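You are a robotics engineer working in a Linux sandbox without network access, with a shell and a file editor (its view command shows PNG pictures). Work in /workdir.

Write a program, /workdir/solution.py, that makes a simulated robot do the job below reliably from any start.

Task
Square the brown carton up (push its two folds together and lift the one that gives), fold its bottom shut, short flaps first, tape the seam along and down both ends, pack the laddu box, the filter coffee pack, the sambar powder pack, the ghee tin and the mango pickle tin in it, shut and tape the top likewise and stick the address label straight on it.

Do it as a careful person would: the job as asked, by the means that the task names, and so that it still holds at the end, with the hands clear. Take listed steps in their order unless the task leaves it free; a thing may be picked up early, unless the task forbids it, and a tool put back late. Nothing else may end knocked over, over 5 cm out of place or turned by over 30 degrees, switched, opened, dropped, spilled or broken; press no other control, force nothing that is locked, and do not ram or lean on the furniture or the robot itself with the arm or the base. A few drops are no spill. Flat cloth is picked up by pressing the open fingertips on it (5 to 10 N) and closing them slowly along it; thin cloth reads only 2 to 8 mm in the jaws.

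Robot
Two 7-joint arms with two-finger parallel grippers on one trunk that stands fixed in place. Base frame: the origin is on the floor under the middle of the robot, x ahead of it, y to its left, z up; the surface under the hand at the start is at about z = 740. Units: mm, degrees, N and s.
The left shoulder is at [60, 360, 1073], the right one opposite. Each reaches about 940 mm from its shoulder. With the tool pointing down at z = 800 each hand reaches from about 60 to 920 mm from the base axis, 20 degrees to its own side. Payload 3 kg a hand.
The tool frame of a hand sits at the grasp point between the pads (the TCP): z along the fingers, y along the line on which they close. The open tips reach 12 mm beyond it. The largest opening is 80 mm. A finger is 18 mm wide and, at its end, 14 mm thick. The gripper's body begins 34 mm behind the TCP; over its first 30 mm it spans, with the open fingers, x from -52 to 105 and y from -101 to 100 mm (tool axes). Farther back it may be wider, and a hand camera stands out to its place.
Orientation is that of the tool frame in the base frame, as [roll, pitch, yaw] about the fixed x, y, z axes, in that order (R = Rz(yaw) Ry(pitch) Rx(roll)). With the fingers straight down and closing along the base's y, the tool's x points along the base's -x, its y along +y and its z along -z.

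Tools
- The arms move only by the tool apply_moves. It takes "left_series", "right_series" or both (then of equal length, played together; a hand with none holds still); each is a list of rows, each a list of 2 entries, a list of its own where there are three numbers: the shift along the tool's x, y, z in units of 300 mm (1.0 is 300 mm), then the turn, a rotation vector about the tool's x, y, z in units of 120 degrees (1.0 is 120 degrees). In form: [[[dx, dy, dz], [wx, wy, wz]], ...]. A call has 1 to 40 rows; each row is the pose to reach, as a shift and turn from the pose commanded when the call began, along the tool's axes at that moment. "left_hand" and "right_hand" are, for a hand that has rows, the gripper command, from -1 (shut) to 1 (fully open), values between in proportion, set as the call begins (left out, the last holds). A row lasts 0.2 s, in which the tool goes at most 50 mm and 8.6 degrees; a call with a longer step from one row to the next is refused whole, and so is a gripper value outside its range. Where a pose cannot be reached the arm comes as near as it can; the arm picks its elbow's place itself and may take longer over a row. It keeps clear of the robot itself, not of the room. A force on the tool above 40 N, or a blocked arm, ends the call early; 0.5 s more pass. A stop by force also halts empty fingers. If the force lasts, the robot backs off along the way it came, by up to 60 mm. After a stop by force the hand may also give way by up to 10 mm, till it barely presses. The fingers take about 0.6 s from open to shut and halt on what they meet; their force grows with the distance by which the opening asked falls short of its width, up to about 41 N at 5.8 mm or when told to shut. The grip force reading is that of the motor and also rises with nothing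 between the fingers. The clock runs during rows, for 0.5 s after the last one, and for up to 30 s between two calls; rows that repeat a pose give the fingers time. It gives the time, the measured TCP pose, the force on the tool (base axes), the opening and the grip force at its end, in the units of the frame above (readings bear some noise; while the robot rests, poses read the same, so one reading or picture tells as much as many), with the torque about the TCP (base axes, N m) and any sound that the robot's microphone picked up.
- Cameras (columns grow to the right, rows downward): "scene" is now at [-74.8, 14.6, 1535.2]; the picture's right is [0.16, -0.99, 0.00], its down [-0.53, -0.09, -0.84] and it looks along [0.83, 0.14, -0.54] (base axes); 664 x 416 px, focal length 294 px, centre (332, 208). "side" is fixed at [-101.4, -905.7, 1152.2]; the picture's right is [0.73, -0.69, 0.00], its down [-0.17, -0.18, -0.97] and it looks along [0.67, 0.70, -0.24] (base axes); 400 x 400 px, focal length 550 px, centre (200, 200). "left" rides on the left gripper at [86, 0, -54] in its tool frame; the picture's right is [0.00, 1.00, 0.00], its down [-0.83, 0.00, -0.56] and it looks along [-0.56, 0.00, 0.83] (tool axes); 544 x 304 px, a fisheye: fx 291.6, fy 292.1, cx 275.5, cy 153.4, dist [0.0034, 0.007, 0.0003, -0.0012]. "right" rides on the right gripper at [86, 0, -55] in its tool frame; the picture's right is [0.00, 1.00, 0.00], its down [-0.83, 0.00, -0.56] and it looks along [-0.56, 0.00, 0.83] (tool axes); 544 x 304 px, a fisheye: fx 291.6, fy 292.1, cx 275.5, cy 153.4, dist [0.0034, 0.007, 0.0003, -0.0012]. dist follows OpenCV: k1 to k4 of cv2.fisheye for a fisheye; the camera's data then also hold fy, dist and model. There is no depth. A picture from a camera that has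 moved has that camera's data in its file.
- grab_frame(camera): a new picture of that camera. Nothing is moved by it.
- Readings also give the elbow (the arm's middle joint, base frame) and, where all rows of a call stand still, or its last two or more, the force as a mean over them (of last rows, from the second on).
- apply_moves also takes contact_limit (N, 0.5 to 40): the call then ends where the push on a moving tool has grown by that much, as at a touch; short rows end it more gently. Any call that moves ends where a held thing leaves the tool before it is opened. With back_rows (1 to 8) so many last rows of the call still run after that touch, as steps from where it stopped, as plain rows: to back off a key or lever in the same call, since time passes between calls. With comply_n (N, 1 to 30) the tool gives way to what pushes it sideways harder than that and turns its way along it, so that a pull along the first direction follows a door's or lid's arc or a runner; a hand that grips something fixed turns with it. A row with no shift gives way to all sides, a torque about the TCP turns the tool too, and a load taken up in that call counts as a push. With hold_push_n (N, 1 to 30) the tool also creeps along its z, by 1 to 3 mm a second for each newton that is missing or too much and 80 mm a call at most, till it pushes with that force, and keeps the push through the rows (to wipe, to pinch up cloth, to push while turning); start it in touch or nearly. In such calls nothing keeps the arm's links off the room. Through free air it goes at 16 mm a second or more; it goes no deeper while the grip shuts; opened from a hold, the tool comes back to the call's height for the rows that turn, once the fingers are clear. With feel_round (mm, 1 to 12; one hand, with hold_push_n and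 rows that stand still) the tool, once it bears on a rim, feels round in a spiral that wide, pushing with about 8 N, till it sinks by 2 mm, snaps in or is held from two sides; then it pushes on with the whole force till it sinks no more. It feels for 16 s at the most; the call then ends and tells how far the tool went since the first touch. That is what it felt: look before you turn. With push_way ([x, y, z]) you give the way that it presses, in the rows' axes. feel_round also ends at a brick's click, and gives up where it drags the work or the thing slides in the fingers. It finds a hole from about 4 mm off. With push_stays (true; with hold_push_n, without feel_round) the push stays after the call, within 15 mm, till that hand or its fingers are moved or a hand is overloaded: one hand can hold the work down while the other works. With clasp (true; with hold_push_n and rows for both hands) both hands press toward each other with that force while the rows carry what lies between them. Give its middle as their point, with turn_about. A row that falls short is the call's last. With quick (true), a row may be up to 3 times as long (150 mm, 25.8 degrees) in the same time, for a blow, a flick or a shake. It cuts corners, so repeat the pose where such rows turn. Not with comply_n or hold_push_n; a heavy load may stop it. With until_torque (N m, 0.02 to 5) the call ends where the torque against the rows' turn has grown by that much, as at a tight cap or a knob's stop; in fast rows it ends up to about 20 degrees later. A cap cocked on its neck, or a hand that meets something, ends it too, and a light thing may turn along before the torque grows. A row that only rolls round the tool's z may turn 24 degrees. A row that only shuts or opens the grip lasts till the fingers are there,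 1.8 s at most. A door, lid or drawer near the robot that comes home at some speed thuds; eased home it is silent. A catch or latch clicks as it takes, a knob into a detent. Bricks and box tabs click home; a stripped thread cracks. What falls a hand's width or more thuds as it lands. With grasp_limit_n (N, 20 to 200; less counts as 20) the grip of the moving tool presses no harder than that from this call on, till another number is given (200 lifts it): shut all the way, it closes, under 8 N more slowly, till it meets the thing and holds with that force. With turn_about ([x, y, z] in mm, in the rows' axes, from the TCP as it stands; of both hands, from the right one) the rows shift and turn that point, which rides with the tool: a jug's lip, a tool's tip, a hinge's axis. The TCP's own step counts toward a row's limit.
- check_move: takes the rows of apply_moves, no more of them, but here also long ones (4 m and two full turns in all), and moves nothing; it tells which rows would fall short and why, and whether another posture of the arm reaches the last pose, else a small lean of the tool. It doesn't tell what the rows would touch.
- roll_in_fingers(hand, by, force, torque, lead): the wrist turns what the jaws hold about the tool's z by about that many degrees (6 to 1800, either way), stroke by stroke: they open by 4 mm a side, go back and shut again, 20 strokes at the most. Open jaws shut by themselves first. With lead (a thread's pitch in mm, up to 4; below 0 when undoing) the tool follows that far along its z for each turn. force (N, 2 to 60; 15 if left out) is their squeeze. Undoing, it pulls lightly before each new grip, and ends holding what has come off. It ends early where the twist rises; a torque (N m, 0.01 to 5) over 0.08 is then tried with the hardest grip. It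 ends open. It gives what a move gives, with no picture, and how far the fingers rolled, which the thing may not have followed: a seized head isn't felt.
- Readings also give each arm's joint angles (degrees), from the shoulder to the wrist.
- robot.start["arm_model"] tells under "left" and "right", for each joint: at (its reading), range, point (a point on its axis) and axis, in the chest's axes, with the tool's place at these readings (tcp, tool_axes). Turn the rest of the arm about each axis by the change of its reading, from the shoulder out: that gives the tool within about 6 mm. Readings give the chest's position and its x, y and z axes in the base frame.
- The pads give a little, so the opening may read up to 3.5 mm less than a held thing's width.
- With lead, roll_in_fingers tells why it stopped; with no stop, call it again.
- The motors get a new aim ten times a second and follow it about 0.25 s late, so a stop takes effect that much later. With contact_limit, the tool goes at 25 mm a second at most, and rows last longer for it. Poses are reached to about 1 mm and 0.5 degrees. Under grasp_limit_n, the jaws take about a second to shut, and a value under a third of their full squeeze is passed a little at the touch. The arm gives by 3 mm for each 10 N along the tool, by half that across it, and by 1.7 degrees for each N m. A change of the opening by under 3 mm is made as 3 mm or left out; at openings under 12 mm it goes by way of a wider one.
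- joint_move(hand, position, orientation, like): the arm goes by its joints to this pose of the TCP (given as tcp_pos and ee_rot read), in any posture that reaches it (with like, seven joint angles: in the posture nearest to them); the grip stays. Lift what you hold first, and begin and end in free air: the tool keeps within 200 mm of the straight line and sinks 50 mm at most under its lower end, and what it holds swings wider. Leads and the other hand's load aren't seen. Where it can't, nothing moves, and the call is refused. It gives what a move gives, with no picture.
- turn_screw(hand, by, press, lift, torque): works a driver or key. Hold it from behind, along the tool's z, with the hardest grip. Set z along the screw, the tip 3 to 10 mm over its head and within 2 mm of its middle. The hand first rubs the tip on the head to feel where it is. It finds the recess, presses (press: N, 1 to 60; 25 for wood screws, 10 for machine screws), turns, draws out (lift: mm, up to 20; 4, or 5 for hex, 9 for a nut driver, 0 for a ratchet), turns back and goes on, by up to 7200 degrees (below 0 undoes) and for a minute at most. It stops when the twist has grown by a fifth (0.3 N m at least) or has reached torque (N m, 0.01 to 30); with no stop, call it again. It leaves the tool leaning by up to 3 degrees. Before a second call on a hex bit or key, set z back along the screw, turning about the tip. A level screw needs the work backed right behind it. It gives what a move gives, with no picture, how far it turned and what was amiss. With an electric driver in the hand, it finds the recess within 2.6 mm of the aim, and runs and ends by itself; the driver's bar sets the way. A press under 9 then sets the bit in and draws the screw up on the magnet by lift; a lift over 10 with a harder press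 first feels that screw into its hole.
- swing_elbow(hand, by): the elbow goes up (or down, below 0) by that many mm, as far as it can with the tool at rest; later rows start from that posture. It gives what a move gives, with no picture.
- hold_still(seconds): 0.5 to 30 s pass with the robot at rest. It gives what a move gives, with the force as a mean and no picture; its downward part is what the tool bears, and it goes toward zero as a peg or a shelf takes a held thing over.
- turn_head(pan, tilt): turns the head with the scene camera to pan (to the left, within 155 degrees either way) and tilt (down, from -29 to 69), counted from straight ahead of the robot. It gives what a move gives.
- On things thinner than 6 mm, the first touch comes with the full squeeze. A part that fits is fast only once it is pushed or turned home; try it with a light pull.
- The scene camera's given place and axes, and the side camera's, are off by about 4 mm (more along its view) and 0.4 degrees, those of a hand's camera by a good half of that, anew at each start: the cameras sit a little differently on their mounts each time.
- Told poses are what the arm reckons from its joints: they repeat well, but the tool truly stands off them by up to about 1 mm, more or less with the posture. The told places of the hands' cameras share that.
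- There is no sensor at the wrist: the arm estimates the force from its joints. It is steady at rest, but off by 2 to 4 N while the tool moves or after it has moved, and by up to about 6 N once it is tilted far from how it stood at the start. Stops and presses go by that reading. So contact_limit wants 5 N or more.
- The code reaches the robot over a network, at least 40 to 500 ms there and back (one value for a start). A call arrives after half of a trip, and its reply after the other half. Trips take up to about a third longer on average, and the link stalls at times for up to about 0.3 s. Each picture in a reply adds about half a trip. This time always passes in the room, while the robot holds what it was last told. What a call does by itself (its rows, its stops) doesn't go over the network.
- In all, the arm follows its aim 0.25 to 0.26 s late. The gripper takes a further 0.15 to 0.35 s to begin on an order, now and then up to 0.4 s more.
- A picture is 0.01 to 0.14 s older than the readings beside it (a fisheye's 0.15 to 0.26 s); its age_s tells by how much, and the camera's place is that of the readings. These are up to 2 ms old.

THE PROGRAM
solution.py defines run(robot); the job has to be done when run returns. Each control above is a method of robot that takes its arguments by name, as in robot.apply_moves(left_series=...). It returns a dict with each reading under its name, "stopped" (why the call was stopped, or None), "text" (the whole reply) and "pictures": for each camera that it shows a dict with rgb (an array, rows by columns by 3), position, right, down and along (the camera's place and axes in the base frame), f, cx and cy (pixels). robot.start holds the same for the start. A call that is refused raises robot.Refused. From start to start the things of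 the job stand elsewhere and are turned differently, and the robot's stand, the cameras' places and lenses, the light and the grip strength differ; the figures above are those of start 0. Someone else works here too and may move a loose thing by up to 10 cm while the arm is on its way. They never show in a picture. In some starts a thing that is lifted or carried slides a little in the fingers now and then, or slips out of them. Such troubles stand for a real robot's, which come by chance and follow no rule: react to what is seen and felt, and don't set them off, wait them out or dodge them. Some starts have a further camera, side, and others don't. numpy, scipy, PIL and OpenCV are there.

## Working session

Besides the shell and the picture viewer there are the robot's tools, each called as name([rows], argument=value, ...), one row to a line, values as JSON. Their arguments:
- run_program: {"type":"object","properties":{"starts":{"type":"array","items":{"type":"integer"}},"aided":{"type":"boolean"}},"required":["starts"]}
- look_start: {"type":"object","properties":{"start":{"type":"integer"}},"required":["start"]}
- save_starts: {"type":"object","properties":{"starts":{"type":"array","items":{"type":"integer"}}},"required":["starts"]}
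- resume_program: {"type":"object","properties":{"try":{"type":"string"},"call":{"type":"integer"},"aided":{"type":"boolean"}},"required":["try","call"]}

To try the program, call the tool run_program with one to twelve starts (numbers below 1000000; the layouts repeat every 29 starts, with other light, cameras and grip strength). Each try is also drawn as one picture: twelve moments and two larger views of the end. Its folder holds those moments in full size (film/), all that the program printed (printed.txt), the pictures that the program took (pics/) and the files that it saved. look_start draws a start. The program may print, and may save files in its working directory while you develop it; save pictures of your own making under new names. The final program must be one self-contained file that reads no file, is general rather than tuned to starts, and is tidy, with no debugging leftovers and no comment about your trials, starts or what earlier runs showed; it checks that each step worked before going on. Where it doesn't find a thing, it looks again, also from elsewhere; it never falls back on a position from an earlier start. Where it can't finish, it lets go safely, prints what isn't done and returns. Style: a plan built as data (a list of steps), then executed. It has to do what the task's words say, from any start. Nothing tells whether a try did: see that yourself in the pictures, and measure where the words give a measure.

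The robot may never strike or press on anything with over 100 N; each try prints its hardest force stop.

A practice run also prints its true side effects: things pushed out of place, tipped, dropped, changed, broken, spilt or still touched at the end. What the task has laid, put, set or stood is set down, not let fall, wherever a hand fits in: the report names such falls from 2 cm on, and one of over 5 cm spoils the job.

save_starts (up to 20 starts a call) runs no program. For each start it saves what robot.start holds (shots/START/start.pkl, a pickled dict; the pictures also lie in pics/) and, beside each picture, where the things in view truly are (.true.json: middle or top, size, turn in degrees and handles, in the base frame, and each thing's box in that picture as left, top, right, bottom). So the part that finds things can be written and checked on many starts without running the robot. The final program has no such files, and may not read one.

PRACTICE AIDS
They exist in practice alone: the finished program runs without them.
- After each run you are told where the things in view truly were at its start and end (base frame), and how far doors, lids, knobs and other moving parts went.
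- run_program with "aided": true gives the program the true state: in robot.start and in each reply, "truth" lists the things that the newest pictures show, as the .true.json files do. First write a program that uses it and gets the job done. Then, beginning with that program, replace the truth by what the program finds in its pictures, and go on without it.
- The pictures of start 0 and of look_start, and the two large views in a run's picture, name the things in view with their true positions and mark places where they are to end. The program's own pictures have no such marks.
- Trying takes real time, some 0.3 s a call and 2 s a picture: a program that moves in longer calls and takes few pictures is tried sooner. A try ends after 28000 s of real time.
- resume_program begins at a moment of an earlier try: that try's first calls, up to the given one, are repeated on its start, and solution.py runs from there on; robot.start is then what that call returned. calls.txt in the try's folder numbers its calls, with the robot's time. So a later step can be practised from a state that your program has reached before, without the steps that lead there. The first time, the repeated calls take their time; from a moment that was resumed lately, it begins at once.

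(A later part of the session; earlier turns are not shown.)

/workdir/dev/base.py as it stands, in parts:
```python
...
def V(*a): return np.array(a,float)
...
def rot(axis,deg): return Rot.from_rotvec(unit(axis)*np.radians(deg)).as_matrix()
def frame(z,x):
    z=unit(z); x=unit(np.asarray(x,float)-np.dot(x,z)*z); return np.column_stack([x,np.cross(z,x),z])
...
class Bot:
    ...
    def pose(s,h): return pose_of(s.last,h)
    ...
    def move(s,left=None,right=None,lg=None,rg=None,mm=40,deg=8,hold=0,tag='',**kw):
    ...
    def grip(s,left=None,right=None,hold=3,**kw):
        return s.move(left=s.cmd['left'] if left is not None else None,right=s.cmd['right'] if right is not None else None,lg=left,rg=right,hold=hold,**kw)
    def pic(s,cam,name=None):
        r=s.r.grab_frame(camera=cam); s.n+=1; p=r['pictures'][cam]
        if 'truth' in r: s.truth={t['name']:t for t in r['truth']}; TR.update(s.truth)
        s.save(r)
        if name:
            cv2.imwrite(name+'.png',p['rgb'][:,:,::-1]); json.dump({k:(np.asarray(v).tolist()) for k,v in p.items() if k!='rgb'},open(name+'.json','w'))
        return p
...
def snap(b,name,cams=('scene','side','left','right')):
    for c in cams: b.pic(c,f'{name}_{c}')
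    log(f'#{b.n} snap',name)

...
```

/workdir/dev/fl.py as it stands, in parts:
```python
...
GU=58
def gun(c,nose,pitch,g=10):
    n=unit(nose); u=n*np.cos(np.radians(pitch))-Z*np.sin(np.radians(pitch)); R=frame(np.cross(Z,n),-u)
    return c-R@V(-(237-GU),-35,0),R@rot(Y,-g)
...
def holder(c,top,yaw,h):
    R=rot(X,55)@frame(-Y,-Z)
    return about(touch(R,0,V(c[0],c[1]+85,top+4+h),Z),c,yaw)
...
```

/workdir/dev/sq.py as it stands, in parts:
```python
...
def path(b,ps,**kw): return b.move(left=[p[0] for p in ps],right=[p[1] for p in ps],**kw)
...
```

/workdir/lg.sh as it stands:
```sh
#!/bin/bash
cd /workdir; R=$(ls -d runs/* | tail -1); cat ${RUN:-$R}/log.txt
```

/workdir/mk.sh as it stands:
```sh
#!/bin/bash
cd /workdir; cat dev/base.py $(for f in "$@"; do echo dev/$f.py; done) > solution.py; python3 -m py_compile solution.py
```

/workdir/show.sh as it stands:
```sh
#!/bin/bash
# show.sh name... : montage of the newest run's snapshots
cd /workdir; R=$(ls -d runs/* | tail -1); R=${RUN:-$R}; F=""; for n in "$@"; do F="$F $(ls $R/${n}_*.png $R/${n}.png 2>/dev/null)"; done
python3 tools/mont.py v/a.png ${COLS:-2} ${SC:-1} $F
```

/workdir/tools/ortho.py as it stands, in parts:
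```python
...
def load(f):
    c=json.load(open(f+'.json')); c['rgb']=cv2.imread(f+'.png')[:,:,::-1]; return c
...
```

```bash
cd /workdir; cat tools/k.py; cat tools/mont.py; cat tools/ortho.py; python3 - <<'E'
import json
d=json.load(open('shots/19/pics/000_scene.true.json')) if __import__('os').path.exists('shots/19/pics/000_scene.true.json') else None
print(d)
E
ls shots/19 shots/19/pics; cat runs/025_start19/log.txt; ls runs/025_start19
```

```text
exec(open('/workdir/tools/ortho.py').read())
import pickle
st=pickle.load(open('/workdir/shots/19/start.pkl','rb'))
ARM={h:Arm(st,h) for h in('left','right')}
def follow(h,poses,q=None,show=True):
    a=ARM[h]; q=a.at if q is None else q; cur=a.fk(q)[:2]; worst=0
    for P in poses:
        k=int(max(np.linalg.norm(P[0]-cur[0])/40,ang(P[1],cur[1])/10))+1; w=0
        for j in range(k):
            q,e=a.ik(lerp(cur,P,(j+1)/k),q,14); w=max(w,e)
        q,e=a.ik(P,q,30)
        cur=P; worst=max(worst,e)
        if show: print(h,ii(P[0]),'z',np.round(P[1][:,2],2).tolist(),'q',ii(q),f'e={e:.0f} way={w:.0f}')
    return q,worst
def allsol(h,P,n=30):
    a=ARM[h]; rng=np.random.default_rng(0); out=[]
    for i in range(n):
        q,e=a.ik(P,rng.uniform(a.lim[:,0]*.6,a.lim[:,1]*.8),60)
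        if e<2 and not any(np.abs(q-o).max()<15 for o in out): out.append(q)
    return [ii(q) for q in out]
import sys,cv2,numpy as np
def mont(files,out,cols=2,scale=1.0,labels=None):
    ims=[cv2.imread(f) if isinstance(f,str) else f for f in files]
    ims=[cv2.resize(i,None,fx=scale,fy=scale,interpolation=cv2.INTER_CUBIC if scale>1 else cv2.INTER_AREA) for i in ims]
    h=max(i.shape[0] for i in ims);w=max(i.shape[1] for i in ims)
    rows=(len(ims)+cols-1)//cols
    M=np.zeros((rows*h,cols*w,3),np.uint8)
    for k,i in enumerate(ims):
        M[k//cols*h:k//cols*h+i.shape[0],k%cols*w:k%cols*w+i.shape[1]]=i
        t=labels[k] if labels else (files[k].split('/')[-1][:-4] if isinstance(files[k],str) else str(k))
        cv2.putText(M,t,(k%cols*w+3,k//cols*h+14),0,0.45,(0,255,255),1)
    cv2.imwrite(out,M)
if __name__=='__main__':
    mont(sys.argv[4:],sys.argv[1],int(sys.argv[2]),float(sys.argv[3]))
import os; os.chdir('/workdir/v'); exec(open('/workdir/dev/base.py').read()); os.chdir('/workdir')
import sys; sys.path.insert(0,'/workdir/tools')
from mont import mont
def load(f):
    c=json.load(open(f+'.json')); c['rgb']=cv2.imread(f+'.png')[:,:,::-1]; return c
def ortho(c,o,u,v,ru,rv,s=3,grid=20):
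    a=np.arange(ru[0],ru[1],1/s); b=np.arange(rv[1],rv[0],-1/s); A,B=np.meshgrid(a,b)
    uv=project(c,o+A.reshape(-1,1)*u+B.reshape(-1,1)*v).astype(np.float32).reshape(*A.shape,2)
    im=cv2.remap(np.ascontiguousarray(c['rgb'][:,:,::-1]),uv[...,0],uv[...,1],cv2.INTER_CUBIC)
    im=np.clip(255*(im/255.)**.7,0,255).astype(np.uint8)
    if grid:
        ov=im.copy()
        for x in range(int(np.ceil(ru[0]/grid))*grid,int(ru[1]),grid): p=int((x-ru[0])*s); cv2.line(ov,(p,0),(p,9999),(255,255,0),1); cv2.putText(im,str(x),(p+1,im.shape[0]-4),0,.35,(0,255,255),1)
        for y in range(int(np.ceil(rv[0]/grid))*grid,int(rv[1]),grid): p=int((rv[1]-y)*s); cv2.line(ov,(0,p),(9999,p),(255,255,0),1); cv2.putText(im,str(y),(1,p-2),0,.35,(0,255,255),1)
        im=cv2.addWeighted(im,.8,ov,.2,0)
    return im
{'time_s': 0.0, 'things': [{'name': 'brown carton', 'centre': [715.0, -65.0, 742.0], 'size': [220.0, 101.0, 4.0], 'yaw': -90.0, 'tilt': 0, 'foot_top_z': [740.0, 743.0]}, {'name': 'laddu box', 'centre': [630.0, 240.0, 757.0], 'size': [110.0, 55.0, 35.0], 'yaw': 2.0, 'tilt': 0, 'foot_top_z': [740.0, 775.0], 'box': [264, 219, 285, 248]}, {'name': 'brown carton inside', 'top': [670.0, -65.0, 818.0], 'size': [208.0, 138.0], 'yaw': -90.0}, {'name': 'filter coffee pack', 'centre': [630.0, 130.0, 758.0], 'size': [90.0, 50.0, 36.0], 'yaw': 2.0, 'tilt': 0, 'foot_top_z': [740.0, 776.0], 'box': [298, 221, 315, 247]}, {'name': 'sambar powder pack', 'centre': [775.0, 240.0, 755.0], 'size': [85.0, 50.0, 30.0], 'yaw': 2.0, 'tilt': 0, 'foot_top_z': [740.0, 770.0], 'box': [274, 196, 290, 216]}, {'name': 'ghee tin', 'centre': [755.0, 135.0, 760.0], 'size': [54.0, 54.0, 40.0], 'yaw': -90.0, 'tilt': 0, 'foot_top_z': [740.0, 780.0], 'box': [301, 201, 316, 218]}, {'name': 'mango pickle tin', 'centre': [850.0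, 135.0, 760.0], 'size': [54.0, 54.0, 40.0], 'yaw': -90.0, 'tilt': 0, 'foot_top_z': [740.0, 780.0], 'box': [304, 186, 318, 202]}, {'name': 'address label', 'centre': [920.0, -310.0, 815.0], 'size': [76.0, 114.0, 0.0], 'yaw': -90.0, 'tilt': 0, 'foot_top_z': [814.0, 816.0], 'box': [411, 167, 435, 185]}, {'name': 'brown carton back bottom flap', 'centre': [626.0, -215.0, 751.0], 'handles': [[596.0, -251.0, 751.0]], 'moves': 'turns', 'axis': [0.0, -1.0, 0.0], 'pivot': [664.0, -215.0, 751.0], 'now': 0.0, 'shut_open': [90.0, 0.0], 'box': [374, 231, 440, 250]}, {'name': 'brown carton right bottom flap', 'centre': [630.0, -250.0, 744.0], 'handles': [[600.0, -226.0, 744.0]], 'moves': 'turns', 'axis': [0.0, 1.0, -0.03], 'pivot': [668.0, -250.0, 744.0], 'now': -0.0, 'shut_open': [90.0, 0.0]}, {'name': 'brown carton back wall', 'centre': [715.0, -215.0, 751.0], 'moves': 'turns', 'axis': [-1.0, 0.0, 0.0], 'pivot': [715.0, -325.0, 749.0], 'now': 178.0, 'shut_open': [90.0, 0.0], 'box': [372, 211, 436, 234]}, {'name': 'brown carton right wall', 'centre': [715.0, -251.0, 744.0], 'moves': 'turns', 'axis': [-1.0, 0.0, 0.0], 'pivot': [715.0, -175.0, 743.0], 'now': 2.0, 'shut_open': [90.0, 0.0]}, {'name': 'brown carton back top flap', 'centre': [804.0, -215.0, 751.0], 'handles': [[834.0, -215.0, 751.0]], 'moves': 'turns', 'axis': [0.0, 1.0, 0.0], 'pivot': [766.0, -215.0, 751.0], 'now': 0.0, 'shut_open': [90.0, 0.0], 'box': [372, 199, 429, 213]}, {'name': 'brown carton front bottom flap', 'centre': [626.0, -65.0, 742.0], 'handles': [[596.0, -30.0, 742.0]], 'moves': 'turns', 'axis': [0.0, 1.0, 0.0], 'pivot': [664.0, -65.0, 742.0], 'now': 0.0, 'shut_open': [90.0, 0.0], 'box': [331, 232, 394, 250]}, {'name': 'brown carton left bottom flap', 'centre': [630.0, -30.0, 748.0], 'handles': [[600.0, -54.0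, 749.0]], 'moves': 'turns', 'axis': [0.0, -1.0, 0.03], 'pivot': [668.0, -30.0, 748.0], 'now': 0.0, 'shut_open': [90.0, 0.0], 'box': [331, 229, 374, 247]}, {'name': 'red tape gun', 'centre': [744.0, -496.0, 769.0], 'size': [307.0, 125.0, 58.0], 'yaw': 10.0, 'tilt': 0, 'foot_top_z': [740.0, 798.0], 'handles': [[655.0, -530.0, 769.0]], 'box': [456, 184, 511, 250]}]}
shots/19:
pics
start.pkl

shots/19/pics:
000_left.json
000_left.png
000_left.true.json
000_right.json
000_right.png
000_right.true.json
000_scene.json
000_scene.png
000_scene.true.json
000_side.json
000_side.png
000_side.true.json
resumed /workdir/runs/023_start19/states.pkl 69
#70  L[696,-26,1046] w80.0 q[-8,42,45,80,6,59,-80] | C[600, -95, 866] y-104 t90 bbf=31 fbf=25 lbf=84 lw=90 rbf=85 
#71  L[696,-27,1013] w80.0 | C[600, -95, 866] y-104 t90 bbf=31 fbf=25 lbf=84 lw=90 rbf=85 
#72  L[696,-26,1000] | C[599, -95, 866] y-104 t89 bbf=30 fbf=27 lbf=84 lw=90 rbf=85 
#73  L[696,-26,999] F[-2,-2,2] w67.9 | C[600, -95, 866] y-104 t90 bbf=30 fbf=29 lbf=84 lw=90 rbf=84 
#74  L[697,-26,997] e[1,1,6]/1 F[-2,-1,13] | C[600, -95, 866] y-104 t90 bbf=30 fbf=30 lbf=84 lw=90 rbf=84 
#75  L[697,-26,995] e[1,2,4]/0 F[-3,-1,7] w56.2 | C[600, -95, 866] y-104 t90 bbf=34 fbf=34 lbf=85 lw=90 rbf=85 
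#76  L[697,-26,995] e[1,1,6]/1 F[-3,-2,11] | C[601, -95, 866] y-104 t90 bbf=34 fbf=34 lbf=85 lw=90 rbf=85 
#77  L[697,-26,992] e[1,2,4]/0 F[-2,0,6] w43.4 | C[601, -95, 866] y-104 t90 bbf=38 fbf=39 lbf=86 lw=90 rbf=86 
#78  L[697,-26,991] e[0,2,6]/0 F[-1,0,11] | C[601, -95, 866] y-104 t90 bbf=38 fbf=39 lbf=86 lw=90 rbf=86 
#79  L[697,-26,989] e[1,2,3]/0 F[-1,0,8] w33.9 | C[601, -95, 866] y-104 t90 bbf=42 fbf=42 lbf=86 lw=90 rbf=86 
#80  L[697,-26,988] e[1,2,6]/0 F[-3,1,11] | C[601, -95, 866] y-104 t90 bbf=42 fbf=42 lbf=86 lw=90 rbf=86 
#81  L[701,-27,988] e[5,1,38]/2 F[-1,-2,9] | C[605, -96, 866] y-104 t90 bbf=41 fbf=43 lbf=86 lw=90 rbf=86 stopped in row 7 (left hand): the force on the tool passed its limit at 45 
#82  L[704,-27,986] e[8,1,56]/2 F[-2,-1,11] | C[608, -96, 867] y-104 t90 bbf=43 fbf=46 lbf=87 lw=90 rbf=86 stopped in row 10 (left hand): the force on the tool passed its limit at 43
#83  R[713,-520,869] w50.1 | C[608, -96, 866] y-104 t90 bbf=45 fbf=48 lbf=87 lw=90 rbf=87 
#84  R[714,-520,769] | C[608, -96, 867] y-104 t90 bbf=45 fbf=48 lbf=87 lw=90 rbf=87 
#85  R[713,-519,769] w22.0 | C[608, -96, 866] y-104 t90 bbf=45 fbf=48 lbf=87 lw=90 rbf=87 
#87  R[713,-520,969] F[-2,-1,-3] | C[608, -96, 866] y-104 t90 bbf=45 fbf=48 lbf=87 lw=90 rbf=87 
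#88  R[628,-298,1134] F[-2,0,-6] q[10,-12,-1,138,-134,35,-40] | C[608, -96, 866] y-104 t90 bbf=45 fbf=48 lbf=87 lw=90 rbf=87 
#91 snap b
b_left.json
b_left.png
b_scene.json
b_scene.png
b_side.json
b_side.png
calls.txt
film
film.png
log.txt
pics
printed.txt
solution.py
states.pkl
```

View /workdir/start0/pics/000_scene.png

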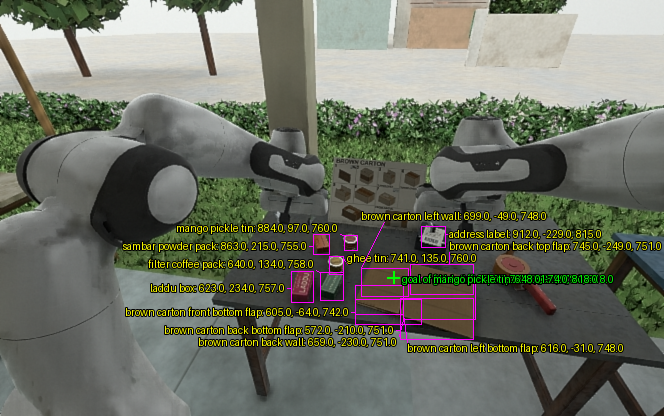

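```bash
cd /workdir; COLS=2 SC=1.3 ./show.sh b; ls v | head -80; cat runs/025_start19/calls.txt | tail -40 | cut -c1-160
```

```text
a.png
b.png
c.png
log.txt
48 87.3 s grab_frame
49 89.0 s apply_moves
50 90.6 s apply_moves
51 92.0 s apply_moves
52 94.0 s apply_moves
53 99.5 s apply_moves
54 100.9 s apply_moves
55 102.7 s apply_moves
56 104.0 s apply_moves
57 105.5 s apply_moves
58 106.9 s apply_moves
59 108.3 s apply_moves
60 108.5 s grab_frame
61 108.6 s grab_frame
62 110.3 s apply_moves
63 112.0 s apply_moves
64 113.8 s apply_moves
65 115.3 s apply_moves
66 120.1 s apply_moves
67 120.9 s apply_moves
68 122.3 s apply_moves
69 123.6 s apply_moves
70 124.8 s apply_moves
71 126.2 s apply_moves
72 127.2 s apply_moves
73 128.5 s apply_moves
74 129.3 s apply_moves
75 130.7 s apply_moves
76 131.8 s apply_moves
77 133.7 s apply_moves
78 136.2 s apply_moves
79 138.4 s apply_moves
80 140.5 s apply_moves
81 142.3 s apply_moves
82 142.4 s grab_frame
83 145.2 s apply_moves
84 152.4 s apply_moves
85 152.5 s grab_frame
86 152.7 s grab_frame
87 152.9 s grab_frame
```

View /workdir/v/a.png

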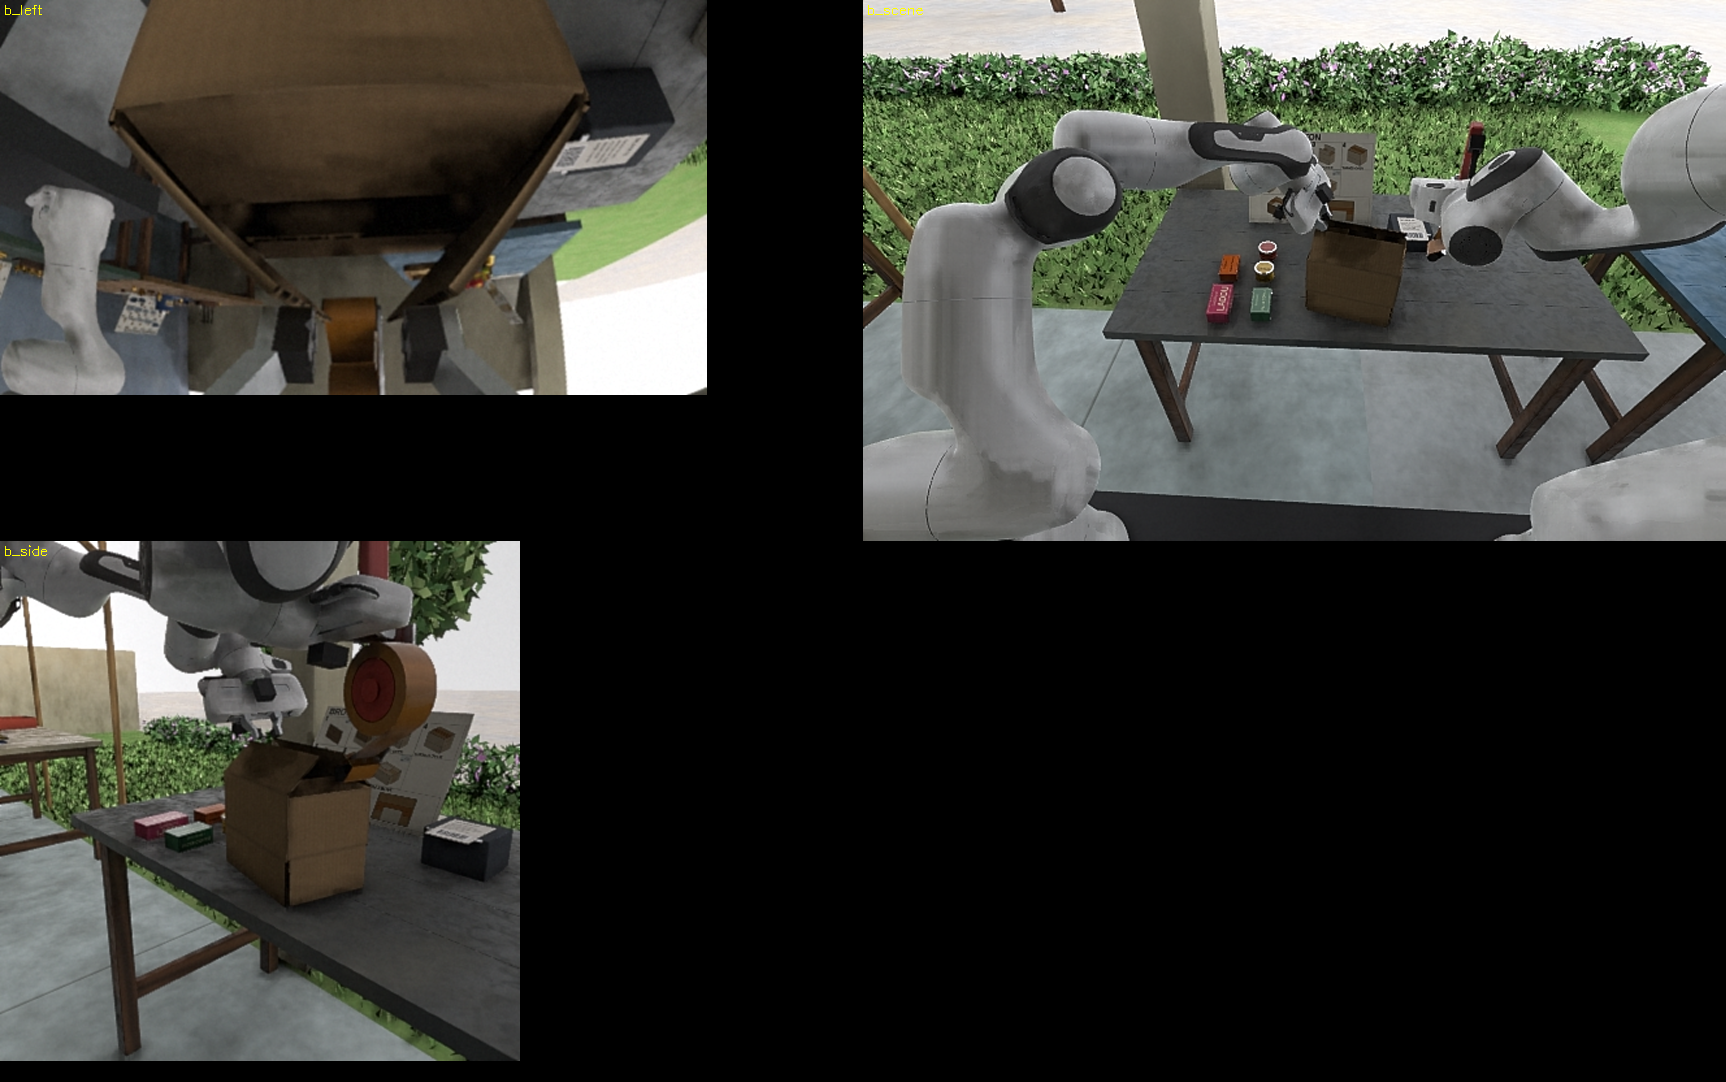

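```bash
cd /workdir; cat runs/023_start19/log.txt | cut -c1-190; sed -n '/^def run/,$p' runs/023_start19/solution.py
```

```text
resumed /workdir/runs/022_start19/states.pkl 66
#67  L[739,-24,966] F[0,-5,0] q[-8,68,41,64,56,74,23] | C[600, -96, 867] y-105 t90 bbf=37 fbf=25 lbf=85 lw=89 rbf=86 
#68  L[739,-24,966] F[0,-4,0] w15.9 q[-8,68,41,64,56,74,23] | C[600, -96, 866] y-105 t90 bbf=32 fbf=25 lbf=84 lw=90 rbf=86 
#69  L[750,15,965] q[-11,68,40,63,55,77,23] | C[600, -95, 866] y-104 t90 bbf=31 fbf=25 lbf=84 lw=90 rbf=85 
[ 700. -121.  866.] -14.0
#70  L[727,4,1059] e[6,40,54]/91 w80.0 q[3,77,48,22,25,103,-1] | C[600, -95, 866] y-104 t90 bbf=31 fbf=25 lbf=84 lw=90 rbf=85 
    ['left hand out of reach, approached as far as the arm can: row 11 (row 11: the arm is stretched; short by 3.0 mm and 4.0 degrees)']
#74 snap fail
def run(robot):
    b=Bot(robot); c=V(696,-125,0); top=916.5; b.showq=True; yaw=-15; c2=V(675,-115,0)
    E=lambda s,a,o=0: about(endpinch(c,top-1,s,a,o),c,yaw,c2)
    b.move(left=E(1,38),mm=8,deg=3); b.grip(left=16); b.move(left=E(1,38,40),mm=10)
    c=(TC('left wall')+TC('right wall'))/2; yaw=T('')['yaw']+90; log(c,yaw); b.mem.update(c=c,yaw=yaw)
    H=lambda h: holder(c,top,yaw,h)
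    p,R=b.cmd['left']
    b.move(left=[(p+V(0,10,80),R),(H(130)[0]+V(0,30,0),lerp((p,R),H(0),.5)[1]),H(110),H(70)],lg=80); b.showq=False
    b.move(left=H(60),mm=4); b.move(left=H(50),lg=62,mm=3); b.move(left=H(35),lg=50,mm=5); b.move(left=H(0),mm=6); b.move(left=H(-3),mm=2)
    u=rot(Z,10)@X; P=V(655,-530,769)+GU*u; R=frame(-Z,-u)@rot(Y,-10)
    b.move(right=(P+100*Z,R),rg=50); b.move(right=(P,R),mm=15); b.grip(right=0); b.pic('right','a_right')
    b.move(right=(P+200*Z,R),mm=20); b.showq=True
    n=rot(Z,yaw)@-Y; cc=V(c[0],c[1],top+4+12)
    b.move(right=[(V(680,-420,1080),rot(Z,-15)@rot(X,-50)@R),gun(cc+170*n+20*Z,n,85)],deg=6)
    snap(b,'b',('side','scene','left'))
```

```bash
cd /workdir; for r in runs/*; do echo $r $(ls $r | grep png | tr '\n' ' '); done | cut -c1-260
```

```text
runs/003_start4
runs/004_start19 card.png film.png gun_a.png gun_top.png gun_top2.png gun_top3.png label_a.png scene.png
runs/005_start19 card0.png card1.png film.png hand0.png hand1.png hand2.png hand3.png label0.png label1.png
runs/006_start19 a_left.png a_right.png a_scene.png a_side.png b_left.png b_right.png b_scene.png b_side.png film.png
runs/007_start19 a_left.png a_right.png a_scene.png a_side.png b_left.png b_right.png b_scene.png b_side.png film.png
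runs/008_start19 film.png
runs/009_start19 a_left.png a_right.png a_scene.png a_side.png b_left.png b_right.png b_scene.png b_side.png c_left.png c_right.png c_scene.png c_side.png film.png
runs/010_start19 a_left.png a_right.png a_side.png b_right.png b_scene.png b_side.png c_right.png c_scene.png c_side.png film.png g0.png
runs/011_start19 fail_left.png fail_right.png fail_scene.png fail_side.png film.png
runs/012_start19 a_scene.png a_side.png b_scene.png b_side.png film.png
runs/013_start19 a_scene.png a_side.png b_scene.png b_side.png film.png
runs/014_start19 film.png
runs/015_start19 a_scene.png a_side.png b_scene.png b_side.png c_scene.png c_side.png film.png
runs/016_start19 a_scene.png a_side.png b_scene.png b_side.png c_scene.png c_side.png film.png
runs/017_start19 a_scene.png a_side.png b_scene.png b_side.png c_scene.png c_side.png film.png
runs/018_start19 a_right.png a_scene.png a_side.png b_right.png film.png
runs/019_start19 a_side.png b45_side.png b89_side.png c_right.png film.png
runs/020_start19 a_scene.png a_side.png b_right.png c_scene.png c_side.png film.png
runs/021_start19 a_scene.png a_side.png b_right.png b_side.png film.png
runs/022_start19 a_scene.png a_side.png b_scene.png b_side.png film.png
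runs/023_start19 fail_left.png fail_right.png fail_scene.png fail_side.png film.png
runs/024_start19 a_right.png b_left.png b_scene.png b_side.png film.png
runs/025_start19 b_left.png b_scene.png b_side.png film.png
```

```bash
cd /workdir; python3 tools/mont.py v/a.png 2 1.6 runs/004_start19/gun_top.png runs/004_start19/gun_top2.png runs/005_start19/card0.png runs/005_start19/card1.png
```

```text
(no output)
```

View /workdir/v/a.png

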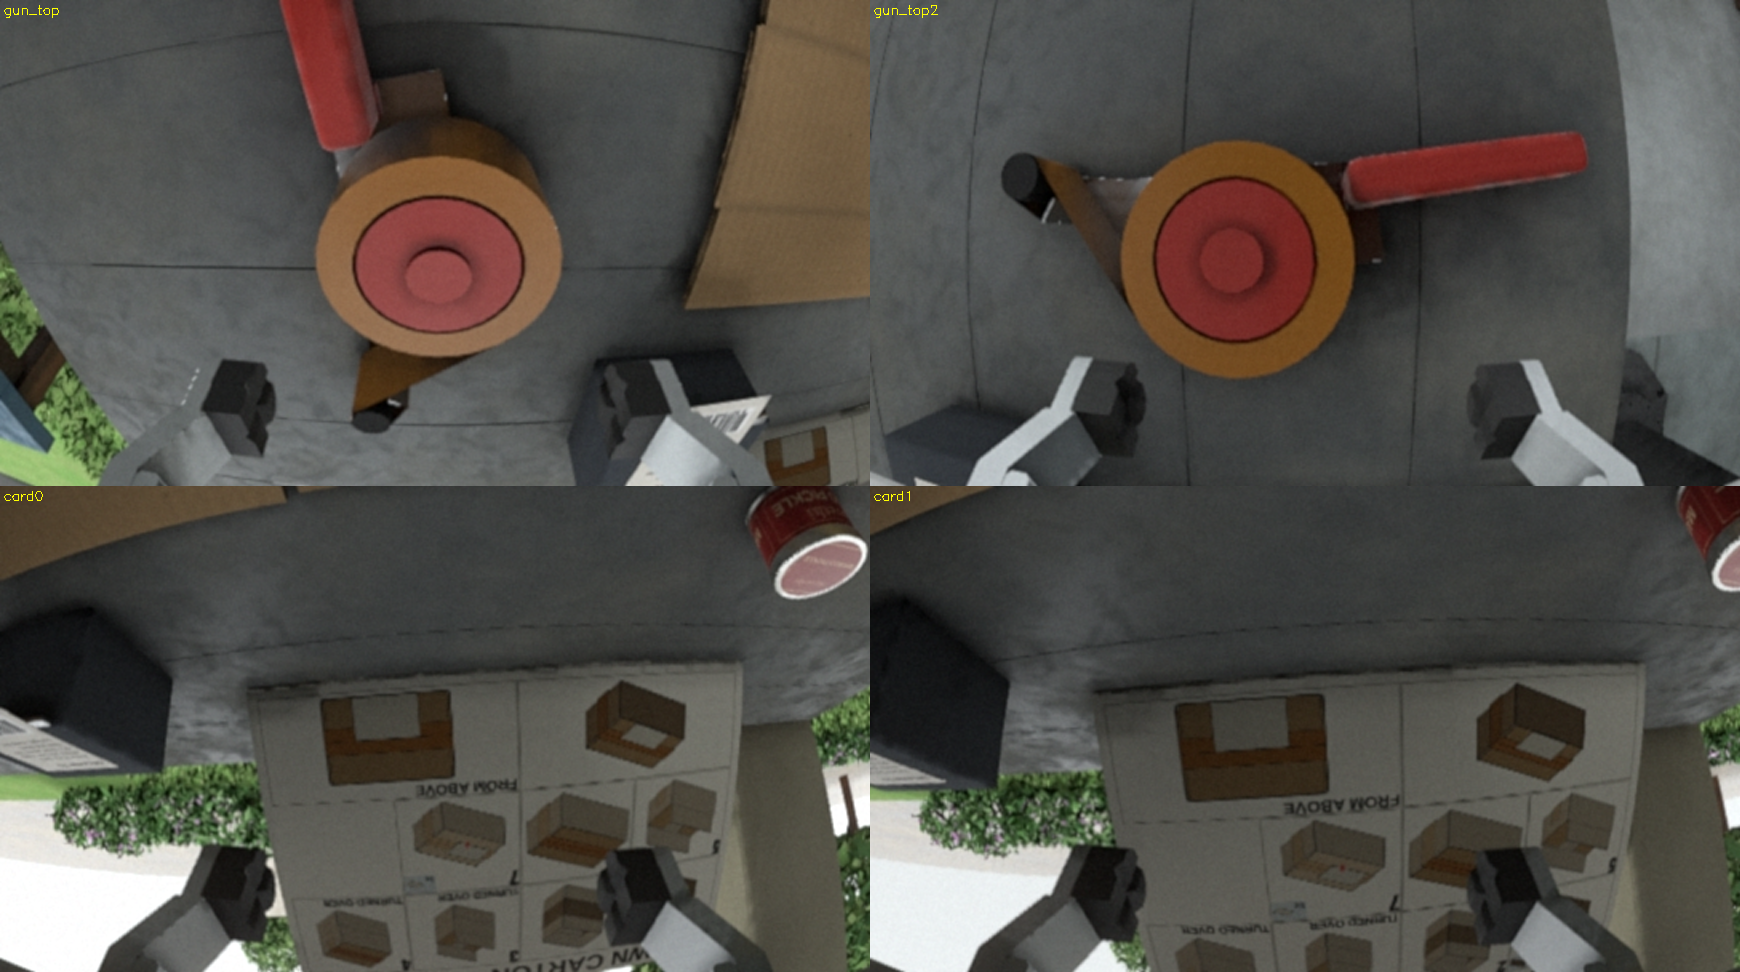

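```bash
cd /workdir; cat > dev/e8.py <<'E'
def run(robot):
    b=Bot(robot); top=916.5
    c=V(675,-113,0); yaw=-14
    H=lambda h: holder(c,top,yaw,h); z0=H(0)[0][2]
    for w in (24,14,6):
        b.grip(left=w,hold=1)
        b.move(left=H(b.pose('left')[0][2]-z0-10),mm=3)
    b.move(left=H(15),mm=3); b.move(left=H(-6),mm=3)
    u=rot(Z,10)@X; P=V(655,-530,769)+GU*u; R=frame(-Z,-u)@rot(Y,-10)
    b.move(right=(P+100*Z,R),rg=50); b.move(right=(P,R),mm=15); b.grip(right=0); b.pic('right')
    b.move(right=(P+200*Z,R),mm=20); b.showq=True
    n=rot(Z,yaw)@-Y; cc=V(c[0],c[1],top+4+12)
    b.move(right=[(V(680,-420,1080),rot(Z,-15)@rot(X,-50)@R),gun(cc+170*n+20*Z,n,85)],deg=6)
    snap(b,'b',('side','scene','left','right'))
E
./mk.sh sq fl e8
```

```text
(no output)
```

resume_program(try="runs/025_start19", call=76, aided=true)

```text
start 19: the program ran to its end; ended at 160 s after 18 calls; force stops 0; side effects: parcel front bottom is still touched; parcel gun is still touched; parcel back bottom is still touched; picture: runs/026_start19/film.png
truly, at the start (base frame, mm): brown carton middle [715.0, -65.0, 742.0], turned -90.0 degrees; laddu box middle [630.0, 240.0, 757.0], turned 2.0 degrees; brown carton inside top [670.0, -65.0, 818.0], turned -90.0 degrees; filter coffee pack middle [630.0, 130.0, 758.0], turned 2.0 degrees; sambar powder pack middle [775.0, 240.0, 755.0], turned 2.0 degrees; ghee tin middle [755.0, 135.0, 760.0], turned -90.0 degrees; mango pickle tin middle [850.0, 135.0, 760.0], turned -90.0 degrees; address label middle [920.0, -310.0, 815.0], turned -90.0 degrees; brown carton back bottom flap middle [626.0, -215.0, 751.0], turned to 0.0 degrees (shut 90.0, open 0.0); brown carton right bottom flap middle [630.0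, -250.0, 744.0], turned to -0.0 degrees (shut 90.0, open 0.0); brown carton back wall middle [715.0, -215.0, 751.0], turned to 178.0 degrees (shut 90.0, open 0.0); brown carton right wall middle [715.0, -251.0, 744.0], turned to 2.0 degrees (shut 90.0, open 0.0); brown carton back top flap middle [804.0, -215.0, 751.0], turned to 0.0 degrees (shut 90.0, open 0.0); brown carton front bottom flap middle [626.0, -65.0, 742.0], turned to 0.0 degrees (shut 90.0, open 0.0); brown carton left bottom flap middle [630.0, -30.0, 748.0], turned to 0.0 degrees (shut 90.0, open 0.0); red tape gun middle [744.0, -496.0, 769.0], turned 10.0 degrees
truly, at the end (base frame, mm): brown carton middle [601.0, -95.0, 867.0], turned -104.0 degrees; laddu box middle [630.0, 240.0, 757.0], turned 2.0 degrees; brown carton inside top [675.0, -113.0, 911.0], turned -104.0 degrees; filter coffee pack middle [630.0, 130.0, 758.0], turned 2.0 degrees; sambar powder pack middle [775.0, 240.0, 755.0], turned 2.0 degrees; ghee tin middle [755.0, 135.0, 760.0], turned -90.0 degrees; mango pickle tin middle [850.0, 135.0, 760.0], turned -90.0 degrees; address label middle [920.0, -310.0, 815.0], turned -90.0 degrees; brown carton left bottom flap middle [693.0, -42.0, 914.0], turned to 89.2 degrees (shut 90.0, open 0.0); red tape gun middle [625.0, -317.0, 1100.0], turned -100.0 degrees; brown carton left wall middle [703.0, -5.0, 866.0], turned to 89.8 degrees (shut 90.0, open 0.0); brown carton front bottom flap middle [638.0, -104.0, 922.0], turned to 81.8 degrees (shut 90.0, open 0.0); brown carton back bottom flap middle [727.0, -126.0, 946.0], turned to 38.9 degrees (shut 90.0, open 0.0); brown carton back wall middle [750.0, -132.0, 866.0], turned to 90.2 degrees (shut 90.0, open 0.0); brown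 carton left top flap middle [702.0, -5.0, 781.0], turned to -0.0 degrees (shut 90.0, open 0.0); brown carton right bottom flap middle [657.0, -185.0, 914.0], turned to 89.1 degrees (shut 90.0, open 0.0)
truly, parts that move: brown carton back bottom flap turns from 90 (shut) to 0 (open) degrees: 0 at the start, 0 to 50.2 on the way, 38.9 at the end; brown carton right bottom flap turns from 90 (shut) to 0 (open) degrees: -0 at the start, -0 to 89.1 on the way, 89.1 at the end; brown carton back wall turns from 90 (shut) to 0 (open) degrees: 178 at the start, 90.1 to 178 on the way, 90.2 at the end; brown carton right wall turns from 90 (shut) to 0 (open) degrees: 2 at the start, 2 to 89.9 on the way, 89.9 at the end; brown carton back top flap turns from 90 (shut) to 0 (open) degrees: 0 at the start, 0 to 7.6 on the way, 7.6 at the end; brown carton front bottom flap turns from 90 (shut) to 0 (open) degrees: 0 at the start, 0 to 81.8 on the way, 81.8 at the end; brown carton left bottom flap turns from 90 (shut) to 0 (open) degrees: 0 at the start, 0 to 89.2 on the way, 89.2 at the end; brown carton left wall turns from 90 (shut) to 0 (open) degrees: 89.3 at the start, 89.3 to 89.9 on the way, 89.8 at the end
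```

```bash
cd /workdir; ./lg.sh | cut -c1-200; COLS=2 SC=1 ./show.sh b
```

```text
resumed /workdir/runs/025_start19/states.pkl 80
#81  L[697,-26,986] e[1,2,4]/0 F[-1,1,5] w23.4 | C[602, -95, 866] y-104 t90 bbf=46 fbf=46 lbf=86 lw=90 rbf=86 
#82  L[698,-26,984] e[1,2,8]/1 F[-2,1,15] | C[602, -95, 866] y-104 t90 bbf=46 fbf=46 lbf=87 lw=90 rbf=87 
#83  L[698,-26,982] e[1,2,6]/1 F[-2,-1,9] w14.0 | C[602, -95, 866] y-104 t90 bbf=50 fbf=50 lbf=87 lw=90 rbf=87 
#84  L[698,-26,980] e[1,2,9]/1 F[-1,-1,14] | C[602, -95, 866] y-104 t90 bbf=50 fbf=51 lbf=87 lw=90 rbf=87 
#85  L[697,-26,974] e[1,2,2]/1 F[0,2,5] w6.4 | C[599, -94, 866] y-104 t90 bbf=32 fbf=57 lbf=88 lw=90 rbf=88 
#86  L[697,-26,966] e[1,2,3]/1 F[1,0,6] | C[595, -93, 866] y-104 t90 bbf=32 fbf=64 lbf=88 lw=90 rbf=88 
#87  L[698,-26,954] e[1,2,3]/1 F[0,0,5] | C[591, -92, 866] y-104 t90 bbf=29 fbf=74 lbf=89 lw=90 rbf=89 
#88  L[700,-26,944] e[4,2,15]/3 F[0,2,25] | C[601, -95, 866] y-104 t90 bbf=39 btf=8 fbf=81 lbf=89 lw=90 rbf=89 
#89  R[712,-520,870] w50.1 | C[601, -95, 867] y-104 t90 bbf=39 fbf=82 lbf=89 lw=90 rbf=89 
#90  R[712,-520,770] | C[601, -95, 866] y-104 t90 bbf=39 fbf=82 lbf=89 lw=90 rbf=89 
#91  R[712,-520,770] w22.0 | C[601, -95, 866] y-104 t90 bbf=39 fbf=82 lbf=89 lw=90 rbf=89 
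#93  R[712,-520,969] F[-2,0,-6] | C[601, -95, 867] y-104 t90 bbf=39 fbf=82 lbf=89 lw=90 rbf=89 
#94  R[630,-298,1134] F[-2,0,-7] q[8,-12,1,138,-135,34,-40] | C[601, -95, 867] y-104 t90 bbf=39 fbf=82 lbf=89 lw=90 rbf=89 
#98 snap b
```

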